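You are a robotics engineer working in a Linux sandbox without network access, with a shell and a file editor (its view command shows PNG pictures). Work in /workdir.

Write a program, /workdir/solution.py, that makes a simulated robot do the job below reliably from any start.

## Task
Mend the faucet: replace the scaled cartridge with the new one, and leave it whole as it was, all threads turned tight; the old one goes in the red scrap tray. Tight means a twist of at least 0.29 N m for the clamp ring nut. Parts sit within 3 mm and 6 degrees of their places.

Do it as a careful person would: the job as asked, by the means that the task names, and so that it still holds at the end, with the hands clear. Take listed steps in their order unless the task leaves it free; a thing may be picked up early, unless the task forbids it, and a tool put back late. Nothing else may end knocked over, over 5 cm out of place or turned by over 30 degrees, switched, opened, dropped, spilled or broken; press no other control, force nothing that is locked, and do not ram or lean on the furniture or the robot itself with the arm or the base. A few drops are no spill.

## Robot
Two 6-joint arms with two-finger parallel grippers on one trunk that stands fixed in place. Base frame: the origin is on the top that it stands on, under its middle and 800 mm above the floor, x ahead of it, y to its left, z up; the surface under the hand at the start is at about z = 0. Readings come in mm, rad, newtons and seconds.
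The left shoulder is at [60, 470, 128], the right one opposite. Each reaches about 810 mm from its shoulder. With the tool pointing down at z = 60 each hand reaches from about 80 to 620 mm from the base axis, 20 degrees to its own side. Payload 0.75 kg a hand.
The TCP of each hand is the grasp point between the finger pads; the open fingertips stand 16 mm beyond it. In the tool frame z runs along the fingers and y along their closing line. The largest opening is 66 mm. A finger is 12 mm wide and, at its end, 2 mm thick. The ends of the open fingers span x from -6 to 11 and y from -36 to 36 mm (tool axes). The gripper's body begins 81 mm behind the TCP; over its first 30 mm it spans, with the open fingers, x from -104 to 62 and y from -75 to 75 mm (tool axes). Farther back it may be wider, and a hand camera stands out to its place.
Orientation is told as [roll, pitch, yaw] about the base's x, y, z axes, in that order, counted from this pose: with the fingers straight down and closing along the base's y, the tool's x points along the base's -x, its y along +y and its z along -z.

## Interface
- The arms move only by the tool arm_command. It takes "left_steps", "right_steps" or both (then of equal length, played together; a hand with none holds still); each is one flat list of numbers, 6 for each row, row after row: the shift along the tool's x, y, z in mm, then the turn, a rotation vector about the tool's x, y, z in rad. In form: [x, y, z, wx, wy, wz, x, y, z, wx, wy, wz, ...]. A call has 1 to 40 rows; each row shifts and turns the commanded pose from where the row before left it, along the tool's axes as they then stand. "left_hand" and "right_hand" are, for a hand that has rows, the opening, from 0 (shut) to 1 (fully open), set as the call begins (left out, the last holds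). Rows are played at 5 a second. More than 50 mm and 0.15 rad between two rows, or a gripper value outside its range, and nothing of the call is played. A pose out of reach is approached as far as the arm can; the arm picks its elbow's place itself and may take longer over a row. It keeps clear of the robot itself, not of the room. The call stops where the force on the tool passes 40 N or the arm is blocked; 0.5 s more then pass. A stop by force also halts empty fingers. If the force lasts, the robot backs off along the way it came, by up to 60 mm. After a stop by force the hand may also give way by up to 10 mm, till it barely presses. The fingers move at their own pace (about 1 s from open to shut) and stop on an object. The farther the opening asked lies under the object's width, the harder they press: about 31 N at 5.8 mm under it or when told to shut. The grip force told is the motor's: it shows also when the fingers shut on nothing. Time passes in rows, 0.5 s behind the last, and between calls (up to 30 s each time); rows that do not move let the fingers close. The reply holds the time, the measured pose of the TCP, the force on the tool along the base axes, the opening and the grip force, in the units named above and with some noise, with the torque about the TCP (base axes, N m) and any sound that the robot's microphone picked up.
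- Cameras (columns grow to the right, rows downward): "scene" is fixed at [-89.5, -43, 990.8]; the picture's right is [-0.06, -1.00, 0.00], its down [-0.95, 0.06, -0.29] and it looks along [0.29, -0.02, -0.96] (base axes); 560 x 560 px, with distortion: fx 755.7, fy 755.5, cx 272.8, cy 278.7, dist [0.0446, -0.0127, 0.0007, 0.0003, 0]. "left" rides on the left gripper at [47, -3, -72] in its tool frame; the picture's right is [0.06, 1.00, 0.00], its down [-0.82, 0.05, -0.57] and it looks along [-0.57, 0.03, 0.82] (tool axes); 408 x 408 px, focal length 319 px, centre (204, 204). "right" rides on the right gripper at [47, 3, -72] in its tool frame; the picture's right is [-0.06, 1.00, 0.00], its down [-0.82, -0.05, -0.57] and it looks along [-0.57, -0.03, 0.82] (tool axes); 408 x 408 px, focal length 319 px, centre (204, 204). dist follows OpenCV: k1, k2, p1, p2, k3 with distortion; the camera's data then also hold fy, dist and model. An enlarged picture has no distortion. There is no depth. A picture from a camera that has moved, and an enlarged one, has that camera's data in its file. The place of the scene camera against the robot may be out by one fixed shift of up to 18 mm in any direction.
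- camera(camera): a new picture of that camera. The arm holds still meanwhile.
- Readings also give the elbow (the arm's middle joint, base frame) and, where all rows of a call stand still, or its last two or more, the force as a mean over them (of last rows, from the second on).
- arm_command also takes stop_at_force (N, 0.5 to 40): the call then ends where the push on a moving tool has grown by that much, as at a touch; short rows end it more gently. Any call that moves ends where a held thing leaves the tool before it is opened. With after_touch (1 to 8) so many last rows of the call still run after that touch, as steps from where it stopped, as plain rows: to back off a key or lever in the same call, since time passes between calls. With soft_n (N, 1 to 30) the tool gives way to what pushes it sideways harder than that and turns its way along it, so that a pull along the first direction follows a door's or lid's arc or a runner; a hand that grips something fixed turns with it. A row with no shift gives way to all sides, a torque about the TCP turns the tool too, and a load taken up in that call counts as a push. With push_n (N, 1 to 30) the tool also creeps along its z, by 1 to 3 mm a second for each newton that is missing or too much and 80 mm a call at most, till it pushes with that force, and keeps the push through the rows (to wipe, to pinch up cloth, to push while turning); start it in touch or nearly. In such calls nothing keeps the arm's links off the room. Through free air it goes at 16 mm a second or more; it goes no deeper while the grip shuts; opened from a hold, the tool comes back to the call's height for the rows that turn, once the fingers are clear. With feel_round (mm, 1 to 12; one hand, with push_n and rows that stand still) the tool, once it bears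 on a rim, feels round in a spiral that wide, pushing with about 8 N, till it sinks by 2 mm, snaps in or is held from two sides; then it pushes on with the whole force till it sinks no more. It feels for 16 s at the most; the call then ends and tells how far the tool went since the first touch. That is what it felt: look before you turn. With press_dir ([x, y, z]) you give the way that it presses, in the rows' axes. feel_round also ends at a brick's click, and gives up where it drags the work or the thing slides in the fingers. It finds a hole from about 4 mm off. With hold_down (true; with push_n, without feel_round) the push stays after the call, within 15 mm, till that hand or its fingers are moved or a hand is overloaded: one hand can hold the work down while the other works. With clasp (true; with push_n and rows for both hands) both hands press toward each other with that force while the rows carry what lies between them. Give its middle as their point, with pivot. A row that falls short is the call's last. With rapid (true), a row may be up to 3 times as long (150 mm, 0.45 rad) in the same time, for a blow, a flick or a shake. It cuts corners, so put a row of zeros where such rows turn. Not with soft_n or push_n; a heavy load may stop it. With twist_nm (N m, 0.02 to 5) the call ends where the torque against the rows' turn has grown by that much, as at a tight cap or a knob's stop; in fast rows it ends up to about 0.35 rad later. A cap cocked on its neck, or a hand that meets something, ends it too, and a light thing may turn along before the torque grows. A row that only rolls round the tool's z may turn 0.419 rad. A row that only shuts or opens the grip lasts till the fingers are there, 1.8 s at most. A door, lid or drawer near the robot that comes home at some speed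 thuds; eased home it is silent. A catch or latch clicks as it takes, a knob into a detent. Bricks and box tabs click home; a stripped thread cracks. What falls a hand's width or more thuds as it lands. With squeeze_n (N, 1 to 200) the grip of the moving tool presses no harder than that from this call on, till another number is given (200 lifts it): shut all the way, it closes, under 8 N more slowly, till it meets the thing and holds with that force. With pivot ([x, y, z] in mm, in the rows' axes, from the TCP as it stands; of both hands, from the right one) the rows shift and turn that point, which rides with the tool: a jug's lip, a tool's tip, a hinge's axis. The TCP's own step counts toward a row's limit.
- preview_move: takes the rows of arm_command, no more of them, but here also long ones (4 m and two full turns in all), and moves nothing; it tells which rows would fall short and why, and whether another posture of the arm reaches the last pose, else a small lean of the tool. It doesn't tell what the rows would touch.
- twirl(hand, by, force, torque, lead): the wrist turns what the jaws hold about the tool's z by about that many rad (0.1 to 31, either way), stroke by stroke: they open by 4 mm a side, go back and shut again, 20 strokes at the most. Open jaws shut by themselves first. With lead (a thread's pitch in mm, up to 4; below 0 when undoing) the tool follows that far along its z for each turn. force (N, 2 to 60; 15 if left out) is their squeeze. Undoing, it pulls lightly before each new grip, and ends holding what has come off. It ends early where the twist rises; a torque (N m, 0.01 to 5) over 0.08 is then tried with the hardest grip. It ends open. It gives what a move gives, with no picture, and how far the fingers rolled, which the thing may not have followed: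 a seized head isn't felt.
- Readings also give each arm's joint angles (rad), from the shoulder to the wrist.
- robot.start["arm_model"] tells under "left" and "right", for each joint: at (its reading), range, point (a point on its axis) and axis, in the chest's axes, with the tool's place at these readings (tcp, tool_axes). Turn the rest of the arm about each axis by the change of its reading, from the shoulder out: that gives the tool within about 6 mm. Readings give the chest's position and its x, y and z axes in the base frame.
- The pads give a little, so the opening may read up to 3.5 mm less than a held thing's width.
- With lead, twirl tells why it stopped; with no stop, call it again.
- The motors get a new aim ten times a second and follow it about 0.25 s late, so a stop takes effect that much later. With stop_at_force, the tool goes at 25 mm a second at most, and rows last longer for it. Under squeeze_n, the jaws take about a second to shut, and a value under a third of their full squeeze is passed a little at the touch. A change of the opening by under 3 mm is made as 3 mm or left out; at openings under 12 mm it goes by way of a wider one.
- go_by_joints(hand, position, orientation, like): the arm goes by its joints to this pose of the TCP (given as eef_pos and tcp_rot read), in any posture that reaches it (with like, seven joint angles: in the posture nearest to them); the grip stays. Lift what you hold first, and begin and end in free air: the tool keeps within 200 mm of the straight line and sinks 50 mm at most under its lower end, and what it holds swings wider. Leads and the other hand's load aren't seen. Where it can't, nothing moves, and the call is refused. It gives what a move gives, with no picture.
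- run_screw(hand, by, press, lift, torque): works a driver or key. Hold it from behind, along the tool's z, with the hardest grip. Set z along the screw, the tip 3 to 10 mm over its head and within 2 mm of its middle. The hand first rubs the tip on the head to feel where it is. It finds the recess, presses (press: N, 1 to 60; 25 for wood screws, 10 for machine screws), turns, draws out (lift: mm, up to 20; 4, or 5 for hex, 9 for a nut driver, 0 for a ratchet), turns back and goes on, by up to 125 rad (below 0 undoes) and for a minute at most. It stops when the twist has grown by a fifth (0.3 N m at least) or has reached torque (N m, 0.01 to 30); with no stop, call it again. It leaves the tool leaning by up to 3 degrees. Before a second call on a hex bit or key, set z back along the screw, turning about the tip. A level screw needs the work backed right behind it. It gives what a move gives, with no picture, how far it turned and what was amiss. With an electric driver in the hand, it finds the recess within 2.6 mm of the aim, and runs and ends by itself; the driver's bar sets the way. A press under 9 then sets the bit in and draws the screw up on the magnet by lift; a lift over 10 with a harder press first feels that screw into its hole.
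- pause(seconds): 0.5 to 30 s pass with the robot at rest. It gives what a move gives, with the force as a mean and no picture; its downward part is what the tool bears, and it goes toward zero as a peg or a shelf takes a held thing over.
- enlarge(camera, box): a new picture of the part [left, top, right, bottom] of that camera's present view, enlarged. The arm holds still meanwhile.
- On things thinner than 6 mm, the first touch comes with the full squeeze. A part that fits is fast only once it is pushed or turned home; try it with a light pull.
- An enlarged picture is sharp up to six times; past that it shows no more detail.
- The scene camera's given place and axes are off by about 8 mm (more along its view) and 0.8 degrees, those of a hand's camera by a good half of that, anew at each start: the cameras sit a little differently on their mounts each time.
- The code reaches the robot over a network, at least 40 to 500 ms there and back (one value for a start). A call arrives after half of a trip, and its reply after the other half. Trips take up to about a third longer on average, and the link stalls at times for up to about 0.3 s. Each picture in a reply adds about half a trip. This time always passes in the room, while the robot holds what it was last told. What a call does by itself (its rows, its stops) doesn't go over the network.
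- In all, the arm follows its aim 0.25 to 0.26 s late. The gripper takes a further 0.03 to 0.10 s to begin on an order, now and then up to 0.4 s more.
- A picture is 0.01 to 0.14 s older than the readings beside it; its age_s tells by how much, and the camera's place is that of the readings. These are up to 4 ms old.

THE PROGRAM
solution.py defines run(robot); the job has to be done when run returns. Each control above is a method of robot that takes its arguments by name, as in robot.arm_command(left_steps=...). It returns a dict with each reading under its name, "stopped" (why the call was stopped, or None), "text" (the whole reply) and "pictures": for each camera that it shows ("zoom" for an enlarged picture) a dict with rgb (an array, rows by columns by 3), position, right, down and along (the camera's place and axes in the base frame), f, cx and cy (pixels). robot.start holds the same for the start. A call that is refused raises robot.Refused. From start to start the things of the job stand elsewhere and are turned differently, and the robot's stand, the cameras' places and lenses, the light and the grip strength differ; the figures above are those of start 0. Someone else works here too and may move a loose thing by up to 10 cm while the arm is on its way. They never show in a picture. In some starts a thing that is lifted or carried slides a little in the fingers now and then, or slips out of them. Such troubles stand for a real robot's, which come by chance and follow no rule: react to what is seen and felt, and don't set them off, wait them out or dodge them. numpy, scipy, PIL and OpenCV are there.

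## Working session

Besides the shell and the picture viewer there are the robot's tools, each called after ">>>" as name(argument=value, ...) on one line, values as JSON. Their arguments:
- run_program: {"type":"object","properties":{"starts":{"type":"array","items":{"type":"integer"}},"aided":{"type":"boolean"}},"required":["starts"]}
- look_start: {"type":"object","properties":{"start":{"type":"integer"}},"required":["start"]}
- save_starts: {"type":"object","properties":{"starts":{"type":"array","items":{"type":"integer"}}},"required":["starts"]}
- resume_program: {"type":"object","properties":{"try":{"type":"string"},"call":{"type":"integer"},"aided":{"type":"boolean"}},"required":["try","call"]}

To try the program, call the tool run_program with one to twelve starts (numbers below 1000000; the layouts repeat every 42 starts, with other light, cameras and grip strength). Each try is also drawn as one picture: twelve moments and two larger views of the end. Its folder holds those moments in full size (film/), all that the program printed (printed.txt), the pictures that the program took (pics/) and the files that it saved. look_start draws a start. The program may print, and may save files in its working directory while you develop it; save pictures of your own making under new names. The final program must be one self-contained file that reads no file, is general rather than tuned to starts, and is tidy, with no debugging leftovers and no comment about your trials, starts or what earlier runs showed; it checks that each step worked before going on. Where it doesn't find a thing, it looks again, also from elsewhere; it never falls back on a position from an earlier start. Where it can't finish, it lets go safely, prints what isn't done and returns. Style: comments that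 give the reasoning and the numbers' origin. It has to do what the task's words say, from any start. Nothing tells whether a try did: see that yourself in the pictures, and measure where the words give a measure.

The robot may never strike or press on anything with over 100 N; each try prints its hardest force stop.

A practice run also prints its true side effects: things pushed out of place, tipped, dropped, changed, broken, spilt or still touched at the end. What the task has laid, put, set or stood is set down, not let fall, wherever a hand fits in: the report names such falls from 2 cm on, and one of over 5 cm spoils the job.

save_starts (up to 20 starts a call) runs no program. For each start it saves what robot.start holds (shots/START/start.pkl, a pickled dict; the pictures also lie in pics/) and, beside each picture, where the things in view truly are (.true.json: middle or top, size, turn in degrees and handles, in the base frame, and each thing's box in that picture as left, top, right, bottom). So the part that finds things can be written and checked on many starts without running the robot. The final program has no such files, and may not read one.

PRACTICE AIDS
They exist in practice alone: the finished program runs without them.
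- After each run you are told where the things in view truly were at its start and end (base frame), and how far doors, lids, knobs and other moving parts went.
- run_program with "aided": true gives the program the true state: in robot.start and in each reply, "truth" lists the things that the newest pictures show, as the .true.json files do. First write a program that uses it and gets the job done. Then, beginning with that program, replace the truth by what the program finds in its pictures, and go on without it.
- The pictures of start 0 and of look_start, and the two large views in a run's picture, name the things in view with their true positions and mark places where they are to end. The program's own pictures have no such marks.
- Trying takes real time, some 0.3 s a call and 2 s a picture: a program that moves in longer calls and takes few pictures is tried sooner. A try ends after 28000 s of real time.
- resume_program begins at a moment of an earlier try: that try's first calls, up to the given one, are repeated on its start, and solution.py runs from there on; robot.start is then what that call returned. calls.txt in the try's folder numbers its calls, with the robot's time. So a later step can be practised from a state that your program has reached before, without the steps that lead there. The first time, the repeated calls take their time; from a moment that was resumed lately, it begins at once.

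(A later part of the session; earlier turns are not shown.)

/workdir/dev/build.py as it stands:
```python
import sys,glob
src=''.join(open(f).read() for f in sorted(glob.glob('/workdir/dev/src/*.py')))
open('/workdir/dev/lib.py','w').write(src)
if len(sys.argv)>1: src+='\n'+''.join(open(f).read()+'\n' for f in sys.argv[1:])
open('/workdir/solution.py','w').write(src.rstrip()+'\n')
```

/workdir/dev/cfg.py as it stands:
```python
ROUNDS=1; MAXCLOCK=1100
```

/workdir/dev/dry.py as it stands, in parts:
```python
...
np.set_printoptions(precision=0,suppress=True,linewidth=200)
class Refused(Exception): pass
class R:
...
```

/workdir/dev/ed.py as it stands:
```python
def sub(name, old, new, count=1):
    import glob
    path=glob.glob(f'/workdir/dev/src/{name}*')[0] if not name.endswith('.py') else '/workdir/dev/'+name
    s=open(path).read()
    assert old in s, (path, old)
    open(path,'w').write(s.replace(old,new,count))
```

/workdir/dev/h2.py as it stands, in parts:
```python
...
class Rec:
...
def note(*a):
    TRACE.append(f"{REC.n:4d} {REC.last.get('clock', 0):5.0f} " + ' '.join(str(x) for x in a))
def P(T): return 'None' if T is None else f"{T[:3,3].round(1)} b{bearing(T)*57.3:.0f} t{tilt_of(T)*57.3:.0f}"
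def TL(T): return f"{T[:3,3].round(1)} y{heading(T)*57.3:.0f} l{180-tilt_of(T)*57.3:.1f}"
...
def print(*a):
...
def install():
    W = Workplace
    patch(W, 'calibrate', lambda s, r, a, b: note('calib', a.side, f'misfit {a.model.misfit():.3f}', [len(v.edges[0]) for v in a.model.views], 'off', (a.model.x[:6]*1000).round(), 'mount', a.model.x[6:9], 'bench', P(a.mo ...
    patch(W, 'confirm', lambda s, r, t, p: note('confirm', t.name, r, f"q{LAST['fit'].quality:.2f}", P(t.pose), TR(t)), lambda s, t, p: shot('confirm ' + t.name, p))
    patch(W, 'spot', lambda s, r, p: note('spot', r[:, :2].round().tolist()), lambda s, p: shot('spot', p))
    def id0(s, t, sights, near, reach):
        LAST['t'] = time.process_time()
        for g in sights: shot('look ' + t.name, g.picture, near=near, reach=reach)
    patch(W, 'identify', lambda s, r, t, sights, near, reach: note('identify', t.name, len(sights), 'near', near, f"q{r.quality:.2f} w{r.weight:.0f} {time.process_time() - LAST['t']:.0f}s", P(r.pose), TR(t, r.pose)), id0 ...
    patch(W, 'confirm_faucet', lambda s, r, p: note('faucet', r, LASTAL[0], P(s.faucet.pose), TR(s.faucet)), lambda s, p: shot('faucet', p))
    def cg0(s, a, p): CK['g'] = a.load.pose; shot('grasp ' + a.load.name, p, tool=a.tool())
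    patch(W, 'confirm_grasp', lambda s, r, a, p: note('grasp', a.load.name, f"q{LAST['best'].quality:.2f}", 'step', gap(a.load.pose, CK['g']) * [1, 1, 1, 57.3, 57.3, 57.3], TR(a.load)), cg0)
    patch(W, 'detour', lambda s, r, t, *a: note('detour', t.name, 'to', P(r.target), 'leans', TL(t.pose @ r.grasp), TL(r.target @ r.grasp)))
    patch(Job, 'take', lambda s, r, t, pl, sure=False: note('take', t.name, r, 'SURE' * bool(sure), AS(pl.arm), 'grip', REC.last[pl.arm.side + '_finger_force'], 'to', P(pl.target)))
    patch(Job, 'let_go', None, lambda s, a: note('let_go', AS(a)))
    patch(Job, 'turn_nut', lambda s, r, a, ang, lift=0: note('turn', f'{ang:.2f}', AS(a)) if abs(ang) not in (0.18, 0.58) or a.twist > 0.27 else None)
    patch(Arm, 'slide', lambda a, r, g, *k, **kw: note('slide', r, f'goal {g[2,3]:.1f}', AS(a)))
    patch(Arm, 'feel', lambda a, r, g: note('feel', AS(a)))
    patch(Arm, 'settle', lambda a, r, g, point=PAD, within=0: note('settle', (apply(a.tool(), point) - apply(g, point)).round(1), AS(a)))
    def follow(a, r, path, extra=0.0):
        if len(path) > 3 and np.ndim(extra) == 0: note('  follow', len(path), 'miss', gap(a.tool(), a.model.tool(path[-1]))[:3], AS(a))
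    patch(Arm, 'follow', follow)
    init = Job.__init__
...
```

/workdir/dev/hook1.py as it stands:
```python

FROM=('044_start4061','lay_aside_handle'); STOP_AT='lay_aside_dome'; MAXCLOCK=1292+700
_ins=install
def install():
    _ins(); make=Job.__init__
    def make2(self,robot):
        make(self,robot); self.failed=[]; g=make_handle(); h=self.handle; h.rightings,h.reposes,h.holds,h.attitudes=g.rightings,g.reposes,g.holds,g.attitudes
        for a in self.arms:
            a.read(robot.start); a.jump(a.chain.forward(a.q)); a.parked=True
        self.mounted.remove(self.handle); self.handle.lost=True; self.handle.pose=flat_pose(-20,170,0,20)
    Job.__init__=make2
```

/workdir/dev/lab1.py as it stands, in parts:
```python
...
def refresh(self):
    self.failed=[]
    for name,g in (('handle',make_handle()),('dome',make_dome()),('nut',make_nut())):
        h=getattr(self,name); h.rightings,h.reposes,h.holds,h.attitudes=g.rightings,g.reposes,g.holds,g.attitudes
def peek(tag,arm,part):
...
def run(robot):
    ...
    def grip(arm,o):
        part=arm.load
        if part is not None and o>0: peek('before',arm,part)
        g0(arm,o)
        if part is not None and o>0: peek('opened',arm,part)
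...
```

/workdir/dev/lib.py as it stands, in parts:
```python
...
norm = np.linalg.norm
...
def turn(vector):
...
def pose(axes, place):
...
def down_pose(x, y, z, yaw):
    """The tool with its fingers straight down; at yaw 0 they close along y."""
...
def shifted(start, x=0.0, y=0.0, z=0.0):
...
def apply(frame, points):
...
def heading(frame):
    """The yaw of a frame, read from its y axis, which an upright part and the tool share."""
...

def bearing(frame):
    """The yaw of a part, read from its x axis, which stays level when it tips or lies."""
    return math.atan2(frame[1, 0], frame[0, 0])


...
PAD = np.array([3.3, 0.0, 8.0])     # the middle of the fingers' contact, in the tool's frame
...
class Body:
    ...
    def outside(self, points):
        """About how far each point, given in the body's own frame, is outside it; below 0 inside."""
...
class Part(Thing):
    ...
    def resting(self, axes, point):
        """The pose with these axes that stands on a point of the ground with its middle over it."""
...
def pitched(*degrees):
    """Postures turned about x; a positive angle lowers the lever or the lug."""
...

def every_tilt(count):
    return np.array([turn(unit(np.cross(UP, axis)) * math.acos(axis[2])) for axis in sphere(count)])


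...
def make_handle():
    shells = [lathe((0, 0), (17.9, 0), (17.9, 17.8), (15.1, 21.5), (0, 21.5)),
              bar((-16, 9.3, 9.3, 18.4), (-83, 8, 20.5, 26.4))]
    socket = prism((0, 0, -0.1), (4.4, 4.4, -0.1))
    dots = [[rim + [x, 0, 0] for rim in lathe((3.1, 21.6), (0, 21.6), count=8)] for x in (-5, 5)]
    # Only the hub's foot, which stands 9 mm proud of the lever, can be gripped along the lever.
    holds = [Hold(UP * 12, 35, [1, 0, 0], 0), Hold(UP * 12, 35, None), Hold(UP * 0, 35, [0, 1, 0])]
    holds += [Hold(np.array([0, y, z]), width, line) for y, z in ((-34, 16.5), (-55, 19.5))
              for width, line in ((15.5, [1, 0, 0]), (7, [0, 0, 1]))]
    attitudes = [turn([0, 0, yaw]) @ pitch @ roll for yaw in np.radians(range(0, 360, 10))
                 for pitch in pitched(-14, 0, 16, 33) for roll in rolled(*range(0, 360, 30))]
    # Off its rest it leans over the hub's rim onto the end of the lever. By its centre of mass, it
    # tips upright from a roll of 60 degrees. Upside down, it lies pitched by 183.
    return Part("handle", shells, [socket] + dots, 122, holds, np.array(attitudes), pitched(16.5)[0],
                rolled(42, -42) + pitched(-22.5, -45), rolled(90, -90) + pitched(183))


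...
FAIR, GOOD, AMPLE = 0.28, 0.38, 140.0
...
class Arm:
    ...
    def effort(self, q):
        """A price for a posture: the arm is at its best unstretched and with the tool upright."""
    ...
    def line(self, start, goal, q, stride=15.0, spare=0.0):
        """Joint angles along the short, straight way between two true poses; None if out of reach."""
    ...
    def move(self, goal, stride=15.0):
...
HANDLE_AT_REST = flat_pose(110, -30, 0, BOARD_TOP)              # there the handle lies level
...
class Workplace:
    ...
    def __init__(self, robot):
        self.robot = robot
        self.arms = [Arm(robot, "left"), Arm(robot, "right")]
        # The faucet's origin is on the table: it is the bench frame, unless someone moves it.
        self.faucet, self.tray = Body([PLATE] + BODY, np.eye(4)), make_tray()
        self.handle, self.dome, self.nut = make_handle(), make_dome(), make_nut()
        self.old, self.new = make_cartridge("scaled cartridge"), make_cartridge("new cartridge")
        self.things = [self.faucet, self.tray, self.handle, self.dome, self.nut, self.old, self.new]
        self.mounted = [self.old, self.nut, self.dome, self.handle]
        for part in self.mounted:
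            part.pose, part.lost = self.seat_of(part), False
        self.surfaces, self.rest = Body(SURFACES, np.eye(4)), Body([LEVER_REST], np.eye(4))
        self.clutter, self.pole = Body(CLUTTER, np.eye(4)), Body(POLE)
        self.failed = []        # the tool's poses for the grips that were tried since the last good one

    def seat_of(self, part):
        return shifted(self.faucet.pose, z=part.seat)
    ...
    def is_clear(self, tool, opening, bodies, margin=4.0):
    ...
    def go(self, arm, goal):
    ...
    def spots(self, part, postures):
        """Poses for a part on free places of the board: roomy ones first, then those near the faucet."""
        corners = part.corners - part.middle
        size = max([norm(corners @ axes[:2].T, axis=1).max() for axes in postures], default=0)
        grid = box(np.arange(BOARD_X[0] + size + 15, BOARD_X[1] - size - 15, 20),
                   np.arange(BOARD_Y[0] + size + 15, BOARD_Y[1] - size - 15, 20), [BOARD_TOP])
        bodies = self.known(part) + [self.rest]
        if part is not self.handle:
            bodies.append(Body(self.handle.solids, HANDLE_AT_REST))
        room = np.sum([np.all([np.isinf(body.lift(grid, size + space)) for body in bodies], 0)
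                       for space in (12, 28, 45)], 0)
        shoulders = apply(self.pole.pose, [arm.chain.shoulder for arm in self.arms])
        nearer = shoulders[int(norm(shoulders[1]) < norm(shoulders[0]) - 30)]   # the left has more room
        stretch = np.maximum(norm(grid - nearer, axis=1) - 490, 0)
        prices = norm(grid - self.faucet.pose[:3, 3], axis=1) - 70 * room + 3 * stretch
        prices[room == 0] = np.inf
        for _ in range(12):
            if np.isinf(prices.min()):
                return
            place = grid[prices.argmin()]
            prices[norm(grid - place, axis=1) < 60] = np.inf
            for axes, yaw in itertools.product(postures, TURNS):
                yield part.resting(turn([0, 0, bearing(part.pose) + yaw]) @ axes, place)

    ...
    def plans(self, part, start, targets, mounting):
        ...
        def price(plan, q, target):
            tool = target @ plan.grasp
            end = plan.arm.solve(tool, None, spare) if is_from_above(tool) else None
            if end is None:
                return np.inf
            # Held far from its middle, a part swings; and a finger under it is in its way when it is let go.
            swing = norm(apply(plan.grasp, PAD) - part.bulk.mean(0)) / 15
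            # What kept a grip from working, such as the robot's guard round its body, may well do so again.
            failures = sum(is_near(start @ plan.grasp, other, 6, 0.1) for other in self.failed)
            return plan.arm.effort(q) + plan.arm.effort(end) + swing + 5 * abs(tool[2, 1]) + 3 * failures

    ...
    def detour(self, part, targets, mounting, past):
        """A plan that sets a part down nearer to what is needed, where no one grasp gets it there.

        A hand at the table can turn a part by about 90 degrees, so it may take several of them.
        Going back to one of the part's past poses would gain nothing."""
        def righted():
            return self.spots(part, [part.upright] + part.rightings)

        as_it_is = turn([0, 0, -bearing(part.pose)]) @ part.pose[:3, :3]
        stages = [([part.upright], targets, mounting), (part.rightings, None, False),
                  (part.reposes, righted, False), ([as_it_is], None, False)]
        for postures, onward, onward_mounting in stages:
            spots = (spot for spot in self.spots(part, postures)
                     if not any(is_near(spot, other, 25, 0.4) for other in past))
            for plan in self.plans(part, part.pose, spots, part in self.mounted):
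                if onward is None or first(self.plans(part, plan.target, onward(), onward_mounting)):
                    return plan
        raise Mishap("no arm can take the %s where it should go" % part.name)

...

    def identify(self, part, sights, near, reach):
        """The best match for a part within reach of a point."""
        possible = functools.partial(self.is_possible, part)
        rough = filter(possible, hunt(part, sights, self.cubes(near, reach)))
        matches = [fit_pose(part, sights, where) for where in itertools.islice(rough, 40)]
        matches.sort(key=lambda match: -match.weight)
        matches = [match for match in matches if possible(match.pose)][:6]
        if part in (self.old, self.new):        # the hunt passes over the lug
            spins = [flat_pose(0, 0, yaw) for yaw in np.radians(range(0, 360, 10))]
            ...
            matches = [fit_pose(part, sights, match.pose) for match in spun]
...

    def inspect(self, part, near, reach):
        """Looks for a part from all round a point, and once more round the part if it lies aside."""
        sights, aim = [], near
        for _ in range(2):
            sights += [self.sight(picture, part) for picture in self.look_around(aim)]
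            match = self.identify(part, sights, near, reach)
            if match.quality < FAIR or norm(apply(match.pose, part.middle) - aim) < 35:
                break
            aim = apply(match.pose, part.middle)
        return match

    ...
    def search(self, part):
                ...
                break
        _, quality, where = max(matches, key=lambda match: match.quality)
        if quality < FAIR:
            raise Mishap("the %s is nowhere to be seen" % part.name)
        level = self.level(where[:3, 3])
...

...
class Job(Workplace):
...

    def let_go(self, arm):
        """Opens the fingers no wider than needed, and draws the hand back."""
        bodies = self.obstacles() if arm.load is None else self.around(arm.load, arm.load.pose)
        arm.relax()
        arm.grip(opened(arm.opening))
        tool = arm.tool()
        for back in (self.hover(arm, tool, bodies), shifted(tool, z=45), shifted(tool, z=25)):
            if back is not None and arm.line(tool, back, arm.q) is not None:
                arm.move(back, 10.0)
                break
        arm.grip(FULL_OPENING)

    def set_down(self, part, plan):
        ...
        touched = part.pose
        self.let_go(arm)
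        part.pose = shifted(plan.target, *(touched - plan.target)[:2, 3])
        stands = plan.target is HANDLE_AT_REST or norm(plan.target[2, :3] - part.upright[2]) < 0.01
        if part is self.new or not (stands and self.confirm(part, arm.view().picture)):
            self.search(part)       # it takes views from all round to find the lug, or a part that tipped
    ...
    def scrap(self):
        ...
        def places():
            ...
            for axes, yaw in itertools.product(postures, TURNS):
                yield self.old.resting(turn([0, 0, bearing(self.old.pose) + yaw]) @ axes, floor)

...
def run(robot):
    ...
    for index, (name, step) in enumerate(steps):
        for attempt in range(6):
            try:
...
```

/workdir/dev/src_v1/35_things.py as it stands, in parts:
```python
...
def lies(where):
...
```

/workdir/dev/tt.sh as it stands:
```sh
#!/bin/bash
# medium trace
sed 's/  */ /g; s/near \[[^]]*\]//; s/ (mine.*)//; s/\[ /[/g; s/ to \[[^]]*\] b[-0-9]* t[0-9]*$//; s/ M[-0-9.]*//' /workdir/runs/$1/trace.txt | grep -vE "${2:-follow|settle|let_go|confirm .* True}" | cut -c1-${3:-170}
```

```bash
cd /workdir/dev; export OMP_NUM_THREADS=1; grep -n "bearing" src/*.py; cat > e8.py <<'EOF'
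from ed import sub
sub('10', '''def bearing(frame):
    """The yaw of a part, read from its x axis, which stays level when it tips or lies."""
    return math.atan2(frame[1, 0], frame[0, 0])
''', '''def yawed_like(axes, frame):
    """Axes turned about the vertical till they are as near as can be to those of a frame."""
    between = frame[:3, :3] @ axes.T
    return turn([0, 0, math.atan2(between[1, 0] - between[0, 1], between[0, 0] + between[1, 1])]) @ axes
''')
sub('55', "part.resting(turn([0, 0, bearing(part.pose) + yaw]) @ axes, place)", "part.resting(turn([0, 0, yaw]) @ yawed_like(axes, part.pose), place)")
sub('55', """        as_it_is = turn([0, 0, -bearing(part.pose)]) @ part.pose[:3, :3]
""", "")
sub('55', "([as_it_is], None, False)]", "([part.pose[:3, :3]], None, False)]")
sub('60', "self.old.resting(turn([0, 0, bearing(self.old.pose) + yaw]) @ axes, floor)", "self.old.resting(turn([0, 0, yaw]) @ yawed_like(axes, self.old.pose), floor)")
sub('55', """            # Held far from its middle, a part swings; and a finger under it is in its way when it is let go.
            swing = norm(apply(plan.grasp, PAD) - part.bulk.mean(0)) / 15
""", """            # Held far from its middle, a part swings, and held by its very edge, it slips.
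            held = apply(plan.grasp, [PAD])
            loose = norm(held - part.bulk.mean(0)) / 15 + 8 * (part.outside(held)[0] > -1)
            stacked = abs(tool[2, 1])       # a finger under the part is in its way when it is let go
""")
sub('55', "plan.arm.effort(end) + swing + 5 * abs(tool[2, 1]) + 3 * failures", "plan.arm.effort(end) + loose + 5 * stacked + 3 * failures")
sub('55', """        _, quality, where = max(matches, key=lambda match: match.quality)
        if quality < FAIR:
""", """        weight, quality, where = max(matches, key=lambda match: (match.weight > AMPLE, match.quality))
        if quality < FAIR and weight < AMPLE:
""")
sub('60', '''    def let_go(self, arm):
        """Opens the fingers no wider than needed, and draws the hand back."""
''', '''    def let_go(self, arm, tipping=False):
        """Opens the fingers no wider than needed, and draws the hand back.

        A tipping part may come to lie on a finger, which would roll it back if it rose at once."""
''')
sub('60', """        tool = arm.tool()
        for back in (self.hover""", """        tool = arm.tool()
        aside = shifted(tool, *-35 * tool[:2, 2])
        things = [body for body in bodies if body is not self.surfaces]
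        if tipping and arm.line(tool, aside, arm.q) and self.is_clear(aside, arm.opening, things, 0):
            arm.move(aside, 5.0)
            tool = arm.tool()
        for back in (self.hover""")
sub('60', """        self.let_go(arm)
        part.pose = shifted(plan.target, *(touched - plan.target)[:2, 3])
        stands = plan.target is HANDLE_AT_REST or norm(plan.target[2, :3] - part.upright[2]) < 0.01
""", """        self.let_go(arm, has_posture(plan.target, part.rightings))
        part.pose = shifted(plan.target, *(touched - plan.target)[:2, 3])
        stands = plan.target is HANDLE_AT_REST or has_posture(plan.target, [part.upright])
""")
sub('35', '''def every_tilt(count):''', '''def has_posture(frame, postures):
    return any(norm(frame[2, :3] - axes[2]) < 0.01 for axes in postures)


def every_tilt(count):''')
sub('h2.py', "def P(T):", "def bearing(T): return math.atan2(T[1, 0], T[0, 0]) if abs(T[2, 0]) < 0.9 else heading(T)\ndef P(T):")
sub('h2.py', "lambda s, a: note('let_go'", "lambda s, a, *k: note('let_go'")
sub('dry.py', "class Refused(Exception)", "def bearing(T): return math.atan2(T[1, 0], T[0, 0]) if abs(T[2, 0]) < 0.9 else heading(T)\nclass Refused(Exception)")
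EOF
python3 e8.py; cd ..; python3 dev/build.py; cd dev; timeout 500 python3 t2.py 29 2>&1 | cut -c1-260; sed -n '/def look_around/,/return pictures/p' src/55*
```

```text
src/10_geom.py:92:def bearing(frame):
src/50_arm.py:243:        """Circles and twists a little while bearing down, so that a part on a rim finds its way in."""
src/55_workplace.py:235:                yield part.resting(turn([0, 0, bearing(part.pose) + yaw]) @ axes, place)
src/55_workplace.py:298:        as_it_is = turn([0, 0, -bearing(part.pose)]) @ part.pose[:3, :3]
src/60_job.py:229:                yield self.old.resting(turn([0, 0, bearing(self.old.pose) + yaw]) @ axes, floor)
29 -180 ok 16s l p[0. 0. 0.] w35 z35 l45R s-0.05>z35 l45F s0.00 t90 | l p[  0. -34.  16.] w7 z35 l-0R s0.00>z39 l48R s0.74 t42 | l p[ 0.  0. 12.] w35 z33 l9R s0.14>z29 l11F s0.00 t0
29 -120 ok 10s l p[0. 0. 0.] w35 z35 l45R s-0.05>z35 l45F s0.00 t90 | l p[  0. -34.  16.] w7 z35 l-0R s-0.00>z39 l48R s-0.74 t42 | l p[ 0.  0. 12.] w35 z33 l5R s-0.00>z29 l11F s0.00 t0
29 -60 ok 63s l p[ 0.  0. 12.] w35 z27 l3R s0.00>z27 l3R s0.00 t177 | l p[0. 0. 0.] w35 z36 l34R s-0.05>z34 l56F s0.00 t90 | l p[  0. -34.  16.] w7 z35 l-0R s-0.00>z39 l48R s-0.74 t42 | l p[ 0.  0. 12.] w35 z34 l5F s0.00>z28 l11R s0.00 t0
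29 0 ok 12s l p[0. 0. 0.] w35 z39 l45F s0.05>z30 l45R s0.00 t90 | l p[  0. -34.  16.] w7 z35 l-0R s-0.00>z39 l48R s-0.74 t42 | l p[ 0.  0. 12.] w35 z34 l5F s0.00>z28 l11R s0.00 t0
29 60 ok 11s l p[0. 0. 0.] w35 z35 l45R s0.05>z35 l45F s0.00 t90 | l p[  0. -34.  16.] w7 z35 l11F s0.00>z39 l49F s0.74 t42 | l p[ 0.  0. 12.] w35 z34 l5F s0.00>z28 l11R s0.00 t0
29 120 ok 10s l p[0. 0. 0.] w35 z35 l45R s-0.05>z35 l45F s0.00 t90 | l p[  0. -34.  16.] w7 z34 l11R s-0.00>z38 l49R s-0.74 t42 | l p[ 0.  0. 12.] w35 z33 l9R s0.14>z29 l11F s0.00 t0
    def look_around(self, point):
        """Pictures of a point from three or four sides. The camera stands 47 mm ahead of the TCP
        and 72 mm over it; looking back at a slope of 0.55, it sees just past the fingertips."""
        pictures = []
        for arm in sorted(self.arms, key=lambda arm: norm(apply(self.pole.pose, arm.chain.shoulder) - point)):
            for yaw in (2.2, 0.75, -0.75, -2.2) if len(pictures) < 3 else ():
                picture = self.look_from(arm, (down_pose(*point[:2], z, yaw - arm.sign * math.pi / 2)
                                               @ pose(np.eye(3), [0.55 * (z - point[2] + 72) - 47, 0, 0])
                                               for z in (125, 160, 190, 220) if z > point[2] + 70))
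                pictures += [picture] * (picture is not None)
        return pictures
```

```bash
cd /workdir/dev; export OMP_NUM_THREADS=1; cat > e9.py <<'EOF'
from ed import sub
sub('55', """        pictures = []
        for arm in sorted(""", """        pictures, other = [], 0.5 * math.sin(2 * self.misses)       # other sides than those that failed
        for arm in sorted(""")
sub('55', "down_pose(*point[:2], z, yaw - arm.sign * math.pi / 2)\n", "down_pose(*point[:2], z, yaw + other - arm.sign * math.pi / 2)\n")
sub('55', """        if quality < FAIR and weight < AMPLE:
""", """        if quality < FAIR and weight < AMPLE:
            self.misses += 1
""")
sub('55', """since the last good one
""", """since the last good one
        self.misses = 0         # searches that found nothing
""")
sub('lab1.py', "self.failed=[]", "self.failed=[]; self.misses=0")
sub('hook1.py', "self.failed=[]", "self.failed=[]; self.misses=0")
sub('lab1.py', "if part is not None and o>0: peek('before',arm,part)", "pass")
EOF
python3 e9.py; cd ..; echo "ROUNDS=4; MAXCLOCK=2400; SEED=1" > dev/cfg.py; python3 dev/build.py dev/h2.py dev/lab1.py dev/cfg.py
```

```text
(no output)
```

>>> resume_program(try="039_start2110", call=77, aided=true)

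```text
start 2110: the program ran to its end; ended at 2355 s after 630 calls; force stops 0; side effects: none; picture: runs/049_start2110/film.png
truly, at the start (base frame, mm): new cartridge middle [249.0, 144.0, 46.0], turned 105.0 degrees; dome cover middle [200.0, 50.0, 102.0], turned -90.0 degrees; faucet handle middle [200.0, 16.0, 136.0], turned -90.0 degrees; scrap top [300.0, -180.0, 13.0], turned -90.0 degrees; faucet body middle [200.0, 22.0, 52.0], turned -90.0 degrees; red scrap tray middle [300.0, -180.0, 23.0], turned -90.0 degrees; blue work board middle [240.0, 40.0, 13.0], turned -90.0 degrees; faucet leaflet middle [483.0, 40.0, 133.0], turned -90.0 degrees; measuring jug middle [470.0, 370.0, 73.0], turned 140.0 degrees; new toilet roll middle [510.0, -270.0, 57.0], turned 0.0 degrees; check stamp middle [400.0, -360.0, 35.0], turned -90.0 degrees
truly, at the end (base frame, mm): new cartridge middle [249.0, 144.0, 46.0], turned 105.0 degrees; clamp ring nut middle [200.0, 50.0, 98.0], turned -90.0 degrees; dome cover middle [200.0, 50.0, 102.0], turned -90.0 degrees; faucet handle middle [308.0, -14.0, 23.0], turned -91.0 degrees; scaled cartridge middle [200.0, 48.0, 98.0], turned -90.0 degrees; scrap top [300.0, -180.0, 13.0], turned -90.0 degrees; blue work board middle [240.0, 40.0, 13.0], turned -90.0 degrees; faucet body middle [200.0, 21.0, 52.0], turned -90.0 degrees; faucet leaflet middle [484.0, 40.0, 133.0], turned -90.0 degrees; red scrap tray middle [300.0, -180.0, 23.0], turned -90.0 degrees; cleaning check card middle [230.0, -440.0, 0.0], turned -88.0 degrees; check stamp middle [400.0, -360.0, 35.0], turned -90.0 degrees; ink pad middle [414.0, -525.0, 7.0], turned 0.0 degrees; night light middle [575.0, -460.0, 163.0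], turned -90.0 degrees; new toilet roll middle [510.0, -270.0, 57.0], turned 0.0 degrees; ink pad lid middle [485.0, -525.0, 2.0], turned to 180.0 degrees (shut 0.0, open 180.0)
truly, parts that move: ink pad lid turns from 0 (shut) to 180 (open) degrees: 180 at the start, 180 to 180 on the way, 180 at the end
[159] While righting the left arm was stopped: a pose was out of its reach
[373] While upsetting the handle is nowhere to be seen
[549] While righting the left arm was stopped: a pose was out of its reach
```

```bash
cd /workdir; dev/tt.sh 049_start2110 "follow|settle|let_go|confirm .* True|slide|== lay" 150
```

```text
 77 199 == ROUND 0
 89 232 take handle True r [112.5 -76.8 30.4] y-91 l34.2 w17.1 F[-0.5 -0.5 0.6] grip 33.5
 91 241 grasp handle q0.47 step [1.7 -2.9 1.1 -0.3 -0.6 0. ] | true c[121. 36. 78.] b19 t90
 98 248 peek opened | true c[130. 46. 60.] b120 t90 r [128.8 32.6 68.5] y119 l56.6 w39.1 F[4.6 5.6 0. ]
 111 287 identify handle 4  q0.34 w199 15s [133.7 63.5 25.2] b-151 t91 | true c[167. 63. 43.] b116 t90
 120 328 identify handle 8  q0.23 w51 28s [185.2 -67.2 36.5] b-34 t120 | true c[167. 63. 43.] b116 t90
 123 365 spot [[109.0, 76.0], [-261.0, -47.0]]
 131 389 identify handle 4  q0.30 w151 11s [134.8 62.3 25.6] b114 t88 | true c[167. 63. 43.] b116 t90
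 140 426 identify handle 8  q0.26 w176 21s [134.3 63.7 27. ] b113 t92 | true c[167. 63. 43.] b116 t90
 143 457 == RECOVER
 143 457 detour handle to [-29.7 182.2 21. ] b154 t42 leans [168.1 59.8 48.3] y24 l34.7 [-9.7 212.2 38.9] y64 l49.0
 149 474 take handle True l [166.4 58.9 46.1] y26 l34.5 w9.0 F[1.2 -1. 0.7] grip 32.7
 152 492 grasp handle q0.14 step [0. 0. 0. 0. 0. 0.] | true c[-4. 211. 50.] b163 t43
 159 500 PRINT While righting the left arm was stopped: a pose was out of its reach
 160 501 detour handle to [-14. 174.5 21. ] b-176 t42 leans [-7.6 211.6 32.1] y64 l49.1 [-10.1 209.8 37.5] y94 l48.9
 162 505 grasp handle q0.14 step [0. 0. 0. 0. 0. 0.] | true c[-7. 214. 44.] b-172 t44
 170 513 peek opened | true c[-4. 217. 20.] b176 t31 l [-4.2 214.8 33.6] y94 l52.0 w28.3 F[2.6 2. 18.6]
 182 552 identify handle 4  q0.42 w421 15s [-19.1 181.8 14.9] b173 t16 | true c[-13. 218. 17.] b173 t16
 194 588 take handle True l [-18.2 181.6 33.7] y-97 l4.2 w34.9 F[0.3 -0.6 2.9] grip 33.6
 197 601 grasp handle q0.41 step [0. 0. 0.6 2. -0. 0.8] | true c[109. -62. 35.] b1 t1
 203 608 peek opened | true c[108. -64. 23.] b0 t0 l [106.8 -23.6 23.9] y89 l13.3 w56.9 F[1.7 -3.5 2.4]
 206 612 RESULT ok | true c[108. -64. 23.] b0 t0
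 206 612 == ROUND 1
 219 647 take handle True r [108.6 -75.5 28.9] y-90 l33.5 w16.9 F[0.6 -0.3 0.1] grip 33.2
 221 656 grasp handle q0.43 step [1.2 -2.1 1.3 -0.2 0.2 0. ] | true c[120. 38. 78.] b109 t90
 229 664 peek opened | true c[128. 44. 60.] b120 t90 r [125.5 32.1 69.1] y119 l56.9 w39.1 F[-1.5 1.1 -1.3]
 242 703 identify handle 4  q0.36 w217 16s [133.1 61.8 26. ] b117 t91 | true c[167. 61. 42.] b117 t90
 251 745 identify handle 8  q0.25 w109 27s [193.9 -52.2 17.7] b5 t117 | true c[167. 61. 42.] b117 t90
 254 781 spot [[109.0, 75.0], [-261.0, -50.0]]
 262 804 identify handle 4  q0.29 w145 10s [134.2 60.5 25.8] b115 t89 | true c[167. 61. 42.] b117 t90
 271 841 identify handle 8  q0.22 w55 21s [133.8 60.4 25.9] b119 t86 | true c[167. 61. 42.] b117 t90
 271 841 identify handle 0  q0.00 w0 0s None | true c[167. 61. 42.] b117 t90
 273 868 spot [[141.0, 52.0]]
 275 872 spot [[139.0, 54.0], [69.0, 115.0]]
 283 894 identify handle 4  q0.13 w-49 22s [-20.1 46.5 36.7] b-68 t121 | true c[167. 61. 42.] b117 t90
 287 929 spot [[137.0, 47.0], [109.0, -196.0]]
 295 951 identify handle 4  q0.23 w37 20s [136.7 -272.3 27.7] b-172 t100 | true c[167. 61. 42.] b117 t90
 299 983 spot [[138.0, 58.0], [-158.0, 59.0]]
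 307 1006 identify handle 4  q0.20 w-2 14s [-97.6 138.2 43. ] b-152 t127 | true c[167. 61. 42.] b117 t90
 309 1026 spot [[-138.0, 84.0], [-70.0, 18.0]]
 317 1051 identify handle 4  q0.15 w-46 21s [-36.2 37.8 37.9] b-149 t117 | true c[167. 61. 42.] b117 t90
 319 1078 spot [[-173.0, 41.0], [-71.0, 141.0]]
 327 1103 identify handle 4  q0.13 w-93 14s [-101.5 62.4 37.6] b-171 t115 | true c[167. 61. 42.] b117 t90
 329 1124 spot [[-69.0, -104.0], [-129.0, -79.0]]
 339 1158 identify handle 4  q0.23 w30 22s [-31.7 -30.4 80.1] b-169 t120 | true c[167. 61. 42.] b117 t90
 346 1199 identify handle 3  q0.16 w-42 10s [-77. -67.4 26.3] b-148 t41 | true c[167. 61. 42.] b117 t90
 348 1216 spot [[135.0, 44.0], [67.0, -353.0]]
 354 1229 identify handle 3  q0.27 w55 11s [140.7 -292.3 34.9] b102 t125 | true c[167. 61. 42.] b117 t90
 356 1247 spot [[-119.0, -351.0], [-75.0, -265.0]]
 364 1270 identify handle 4  q0.17 w-26 15s [-25.3 -287.8 20.9] b94 t121 | true c[167. 61. 42.] b117 t90
 373 1312 identify handle 4  q0.16 w-48 16s [18.4 -290.5 24.9] b-98 t82 | true c[167. 61. 42.] b117 t90
 373 1312 PRINT While upsetting the handle is nowhere to be seen
 376 1338 == RECOVER
 384 1360 identify handle 4  q0.27 w119 28s [134.3 62.1 26.1] b113 t93 | true c[167. 61. 42.] b117 t90
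 387 1397 spot [[108.0, 76.0], [-261.0, -47.0]]
 395 1420 identify handle 4  q0.29 w118 20s [132.5 62.1 28.7] b-155 t90 | true c[167. 61. 42.] b117 t90
 404 1468 identify handle 8  q0.27 w209 36s [133.2 61.9 26.7] b115 t93 | true c[167. 61. 42.] b117 t90
 404 1468 detour handle to [-28.3 181.1 21. ] b157 t42 leans [166.5 58.5 48.9] y26 l36.9 [-10. 212.1 38.9] y67 l49.0
 414 1519 take handle True l [164.4 57.9 47.5] y28 l36.7 w8.8 F[0.3 -1.2 -0.1] grip 32.7
 417 1536 grasp handle q0.18 step [0. 0. 0. 0. 0. 0.] | true c[-3. 212. 49.] b163 t42
 427 1547 peek opened | true c[-2. 215. 19.] b149 t25 l [-6. 210.7 35.6] y67 l50.0 w30.2 F[0.1 -0.7 0.9]
 440 1590 identify handle 4  q0.44 w422 26s [-26.1 185. 14.7] b158 t15 | true c[-11. 218. 17.] b158 t16
 448 1636 take handle True l [-23.9 190.7 36.1] y69 l3.5 w34.9 F[-1. 1.2 0.5] grip 32.9
 450 1643 grasp handle q0.46 step [0. -0.1 -0.1 0.3 0. 0.6] | true c[110. -65. 46.] b0 t1
 471 1666 peek opened | true c[110. -66. 23.] b-1 t0 l [110.8 -32.6 33.2] y-90 l11.6 w57.1 F[-3.8 6.7 -1.2]
 474 1670 RESULT ok | true c[110. -66. 23.] b-1 t0
 474 1670 == ROUND 2
 486 1703 take handle True r [110.9 -77.2 30.2] y-91 l33.9 w17.1 F[-0.3 -1.3 0. ] grip 33.0
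 488 1712 grasp handle q0.46 step [1.4 -2.4 1.5 -0.1 -0. -0. ] | true c[121. 38. 79.] b82 t91
 497 1722 peek opened | true c[129. 44. 60.] b121 t90 r [127.2 31.3 68.7] y120 l56.1 w39.1 F[2.5 2.2 -1. ]
 509 1760 identify handle 4  q0.25 w81 20s [134.7 62.1 25.4] b112 t92 | true c[167. 61. 42.] b116 t90
 512 1788 spot [[110.0, 73.0], [-261.0, -41.0]]
 520 1814 identify handle 4  q0.28 w112 13s [133.5 61.8 26.6] b113 t93 | true c[167. 61. 42.] b116 t90
 529 1854 identify handle 8  q0.25 w145 24s [133.2 62.1 26.3] b112 t93 | true c[167. 61. 42.] b116 t90
 532 1887 == RECOVER
 532 1887 detour handle to [-30.2 182.7 21. ] b153 t42 leans [167.7 57.8 46.5] y23 l33.2 [-9.6 212.2 38.9] y63 l49.0
 539 1906 take handle True l [166.9 58.7 46.4] y26 l33.1 w8.8 F[0. 0.4 -1.1] grip 32.9
 542 1924 grasp handle q0.10 step [0. 0. 0. 0. 0. 0.] | true c[-5. 212. 50.] b161 t42
 549 1932 PRINT While righting the left arm was stopped: a pose was out of its reach
 550 1933 detour handle to [-14.8 174.7 21. ] b-177 t42 leans [-9.6 212. 32.7] y62 l49.2 [-11.6 210.1 38.9] y93 l49.0
 552 1936 grasp handle q0.17 step [0. 0. 0. 0. 0. 0.] | true c[-6. 215. 45.] b-173 t44
 560 1945 peek opened | true c[-4. 217. 20.] b175 t31 l [-3.5 215.8 33.6] y93 l51.7 w28.1 F[1.2 3.7 21.2]
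 573 1986 identify handle 4  q0.43 w419 13s [-19.6 182.3 14.7] b171 t16 | true c[-13. 218. 17.] b171 t16
 586 2020 take handle True l [-20.2 182.1 33.1] y-99 l4.8 w34.7 F[0.7 -1. 5.7] grip 33.1
 588 2027 grasp handle q0.40 step [0. 1.5 -0.4 3.8 -0. 0.8] | true c[111. -60. 36.] b-1 t1
 594 2033 peek opened | true c[109. -62. 22.] b-1 t0 l [106.6 -23. 23.7] y89 l14.6 w56.5 F[2. -5.6 4.9]
 597 2037 RESULT ok | true c[109. -62. 22.] b-1 t0
 597 2037 == ROUND 3
 609 2070 take handle True r [110.1 -73.2 29.9] y-90 l33.6 w17.1 F[3. 3.8 0.4] grip 32.7
 611 2078 grasp handle q0.47 step [1.4 -2.5 1.3 -0.6 -0.6 0. ] | true c[121. 38. 78.] b130 t90
 619 2087 peek opened | true c[128. 46. 60.] b120 t90 r [126. 32.3 68.6] y119 l57.4 w39.1 F[0.8 2. -0.4]
 632 2124 identify handle 4  q0.36 w253 15s [133.8 63.7 26.7] b113 t91 | true c[166. 62. 42.] b114 t90
 641 2166 identify handle 8  q0.32 w397 28s [133.4 63.8 26.3] b113 t91 | true c[166. 62. 42.] b114 t90
 644 2203 == RECOVER
 644 2203 detour handle to [-29.5 182.1 21. ] b154 t42 leans [166.6 59.7 48.7] y23 l36.1 [-9.8 212.2 38.9] y64 l49.0
 651 2221 take handle True l [165. 57.9 48.2] y24 l35.7 w8.8 F[-1.1 1.1 -0.1] grip 32.9
 654 2238 grasp handle q0.16 step [0. 0. 0. 0. 0. 0.] | true c[-4. 211. 50.] b160 t42
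 663 2248 peek opened | true c[-3. 215. 19.] b145 t24 l [-7.4 211.7 35.8] y63 l49.5 w30.2 F[1. 0.2 1.4]
 676 2290 identify handle 4  q0.45 w438 14s [-32.9 187.1 14.6] b154 t15 | true c[-16. 220. 17.] b155 t16
 684 2325 take handle True l [-29.9 193.1 35.9] y65 l3.4 w34.9 F[-1.3 -0.9 -0.5] grip 32.5
 686 2331 grasp handle q0.46 step [-0. 0.6 -0.2 0.1 -0. 1.4] | true c[109. -63. 46.] b1 t1
 704 2351 peek opened | true c[108. -64. 23.] b-1 t0 l [106.8 -32.6 30.4] y-92 l11.3 w57.1 F[2.3 -0.4 -2.9]
 707 2355 RESULT ok | true c[108. -64. 23.] b-1 t0
```

```bash
cd /workdir/dev; export OMP_NUM_THREADS=1; cat > e10.py <<'EOF'
from ed import sub
sub('55', '''    def identify(self, part, sights, near, reach):
        """The best match for a part within reach of a point."""
''', '''    def identify(self, part, sights, near, reach, guesses):
        """The best match for a part, within reach of a point or at one of some guessed poses."""
''')
sub('55', "for where in itertools.islice(rough, 40)]", "for where in [*guesses, *itertools.islice(rough, 40)]]")
sub('55', """        sights, aim = [], near
""", """        sights, aim, guesses = [], near, []
""")
sub('55', "match = self.identify(part, sights, near, reach)", "match = self.identify(part, sights, near, reach, guesses)")
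sub('55', """            aim = apply(match.pose, part.middle)
""", """            aim, guesses = apply(match.pose, part.middle), [match.pose]
""")
sub('35', "pitched(-14, 0, 16, 33)", "pitched(-31, -14, 0, 16, 33)")
sub('h2.py', "def id0(s, t, sights, near, reach):", "def id0(s, t, sights, near, reach, g):")
sub('h2.py', "lambda s, r, t, sights, near, reach: note", "lambda s, r, t, sights, near, reach, g: note")
sub('60', "for attempt in range(6):", "for attempt in range(8):")
sub('hook1.py', "MAXCLOCK=1292+700", "MAXCLOCK=1292+1100; MAXMISHAPS=8")
EOF
python3 e10.py; cd ..; python3 dev/build.py dev/h2.py dev/hook1.py
```

```text
(no output)
```

>>> resume_program(try="043_start4061", call=457, aided=true)

```text
start 4061: the program ran to its end; ended at 1528 s after 87 calls; force stops 0; side effects: none; picture: runs/050_start4061/film.png
truly, at the start (base frame, mm): new cartridge middle [94.0, 78.0, 17.0], turned -90.0 degrees; dome cover middle [250.0, 50.0, 102.0], turned -90.0 degrees; faucet handle middle [250.0, 16.0, 136.0], turned -90.0 degrees; scrap top [350.0, -180.0, 13.0], turned -90.0 degrees; faucet body middle [250.0, 22.0, 52.0], turned -90.0 degrees; blue work board middle [290.0, 40.0, 13.0], turned -90.0 degrees; red scrap tray middle [350.0, -180.0, 23.0], turned -90.0 degrees; faucet leaflet middle [533.0, 40.0, 133.0], turned -90.0 degrees; measuring jug middle [520.0, 370.0, 73.0], turned 140.0 degrees; new toilet roll middle [560.0, -270.0, 57.0], turned 0.0 degrees; check stamp middle [450.0, -360.0, 35.0], turned -90.0 degrees
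truly, at the end (base frame, mm): new cartridge middle [94.0, 78.0, 17.0], turned -90.0 degrees; clamp ring nut middle [250.0, 49.0, 98.0], turned -90.0 degrees; dome cover middle [250.0, 49.0, 102.0], turned -90.0 degrees; faucet handle middle [361.0, -16.0, 23.0], turned -87.0 degrees; scaled cartridge middle [250.0, 48.0, 98.0], turned -90.0 degrees; scrap top [350.0, -181.0, 13.0], turned -90.0 degrees; blue work board middle [290.0, 39.0, 13.0], turned -90.0 degrees; faucet body middle [250.0, 21.0, 52.0], turned -90.0 degrees; faucet leaflet middle [533.0, 40.0, 133.0], turned -90.0 degrees; red scrap tray middle [350.0, -181.0, 23.0], turned -90.0 degrees; cleaning check card middle [280.0, -440.0, 0.0], turned -88.0 degrees; check stamp middle [450.0, -360.0, 35.0], turned -90.0 degrees; ink pad middle [464.0, -525.0, 7.0], turned 0.0 degrees; new toilet roll middle [560.0, -270.0, 57.0], turned 0.0 degrees; night light middle [625.0, -460.0, 163.0], turned -90.0 degrees; ink pad lid middle [535.0, -525.0, 2.0], turned to 180.0 degrees (shut 0.0, open 180.0)
truly, parts that move: ink pad lid turns from 0 (shut) to 180 (open) degrees: 180 at the start, 180 to 180 on the way, 180 at the end
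```

```bash
cd /workdir; dev/tt.sh 050_start4061 "follow|settle|let_go|confirm .* True|slide|== lay" 150
```

```text
 60 1316 identify handle 4  q0.40 w274 19s [19.4 188.8 31.1] b131 t174 | true c[-6. 167. 19.] b-49 t177
 60 1316 detour handle to [-24.1 198.3 26.9] b6 t90 leans [24.8 183.1 34.7] y-49 l43.1 [-27.4 198. 34.9] y6 l45.0
 69 1362 take handle True l [24.5 183.4 35.1] y-49 l43.2 w34.7 F[1.2 -1.9 0. ] grip 33.6
 71 1369 grasp handle q0.43 step [3.5 0.4 -1.4 0.4 3.6 -0. ] | true c[-4. 169. 43.] b7 t93
 90 1403 identify handle 4  q0.30 w165 18s [-23.1 198.8 26.4] b8 t89 | true c[-5. 168. 23.] b7 t90
 90 1403 detour handle to [-21.5 198.2 21. ] b10 t42 leans [-1.4 163.9 32.9] y-82 l3.1 [-10.3 162.3 38.6] y-80 l48.0
 96 1435 take handle True l [-1.6 164.5 31.9] y-84 l3.0 w9.0 F[1.9 -3.2 0.2] grip 33.2
 98 1439 grasp handle q0.14 step [0. 0. 0. 0. 0. 0.] | true c[-5. 169. 47.] b6 t44
 117 1476 identify handle 4  q0.41 w394 17s [-23.1 199.3 14.1] b19 t16 | true c[-10. 166. 17.] b19 t16
 124 1509 take handle True l [-20. 192.2 32.4] y-36 l8.9 w35.0 F[0. 1.2 0.7] grip 32.6
 126 1514 grasp handle q0.46 step [0.5 -0.7 -0.4 -1.6 -1.2 -2.5] | true c[108. -65. 43.] b0 t1
 137 1528 cpu 68
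```

```bash
cd /workdir; export OMP_NUM_THREADS=1; rm -rf dev/src_v4; cp -r dev/src dev/src_v4; python3 dev/build.py; cd dev; timeout 570 python3 dry.py $(seq 0 41) 2>&1 | awk '{printf "%s ", $0; if (NR%3==0) print ""}' | cut -c1-250
```

```text
0 [200.   0.] ok 9s sim 656  1 [200.  50.] ok 5s sim 579  2 [200.  50.] ok 5s sim 580  
3 [200.  50.] ok 5s sim 578  4 [200.   0.] ok 5s sim 621  5 [250.   0.] ok 5s sim 604  
6 [250.   0.] ok 5s sim 612  7 [250.   0.] ok 5s sim 611  8 [200.  50.] ok 5s sim 583  
9 [250.  50.] ok 5s sim 578  10 [200.  50.] ok 5s sim 584  11 [250. 100.] ok 4s sim 569  
12 [200.  50.] ok 5s sim 584  13 [200.  50.] ok 5s sim 576  14 [200.  50.] ok 5s sim 584  
15 [250. 100.] ok 4s sim 572  16 [250.   0.] ok 5s sim 611  17 [250. 100.] ok 5s sim 573  
18 [200.  50.] ok 5s sim 581  19 [200.  50.] ok 5s sim 577  20 [250.  50.] ok 5s sim 584  
21 [200.  50.] ok 5s sim 582  22 [200.  50.] ok 5s sim 579  23 [200.   0.] ok 5s sim 615  
24 [200.  50.] ok 5s sim 577  25 [200.   0.] ok 5s sim 612  26 [250. 100.] ok 4s sim 578  
27 [250.  50.] ok 5s sim 578  28 [200.   0.] ok 20s sim 700  29 [250.  50.] ok 8s sim 635  
30 [250. -50.] ok 5s sim 577  31 [250. 100.] ok 5s sim 584  32 [200.  50.] ok 5s sim 578  
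33 [200. -50.] ok 8s sim 620  34 [250. -50.] ok 5s sim 586  35 [200.   0.] ok 5s sim 622  
36 [250.  50.] ok 4s sim 570  37 [200.  50.] ok 5s sim 578  38 [250. 100.] ok 4s sim 571  
39 [200.  50.] ok 5s sim 577  40 [250. -50.] ok 5s sim 578  41 [250.   0.] ok 5s sim 603  
```

```bash
cd /workdir; echo "SEED=5; NDROPS=2; ALWAYS=('handle',); MAXCLOCK=4000; MAXMISHAPS=10" > dev/cfg.py; python3 dev/build.py dev/h2.py dev/drops.py dev/cfg.py; python3 -c "import solution"; python3 -c "print([(s,s%42) for s in (6006,6017,6034,6036,6039,6015)])"
```

```text
[(6006, 0), (6017, 11), (6034, 28), (6036, 30), (6039, 33), (6015, 9)]
```

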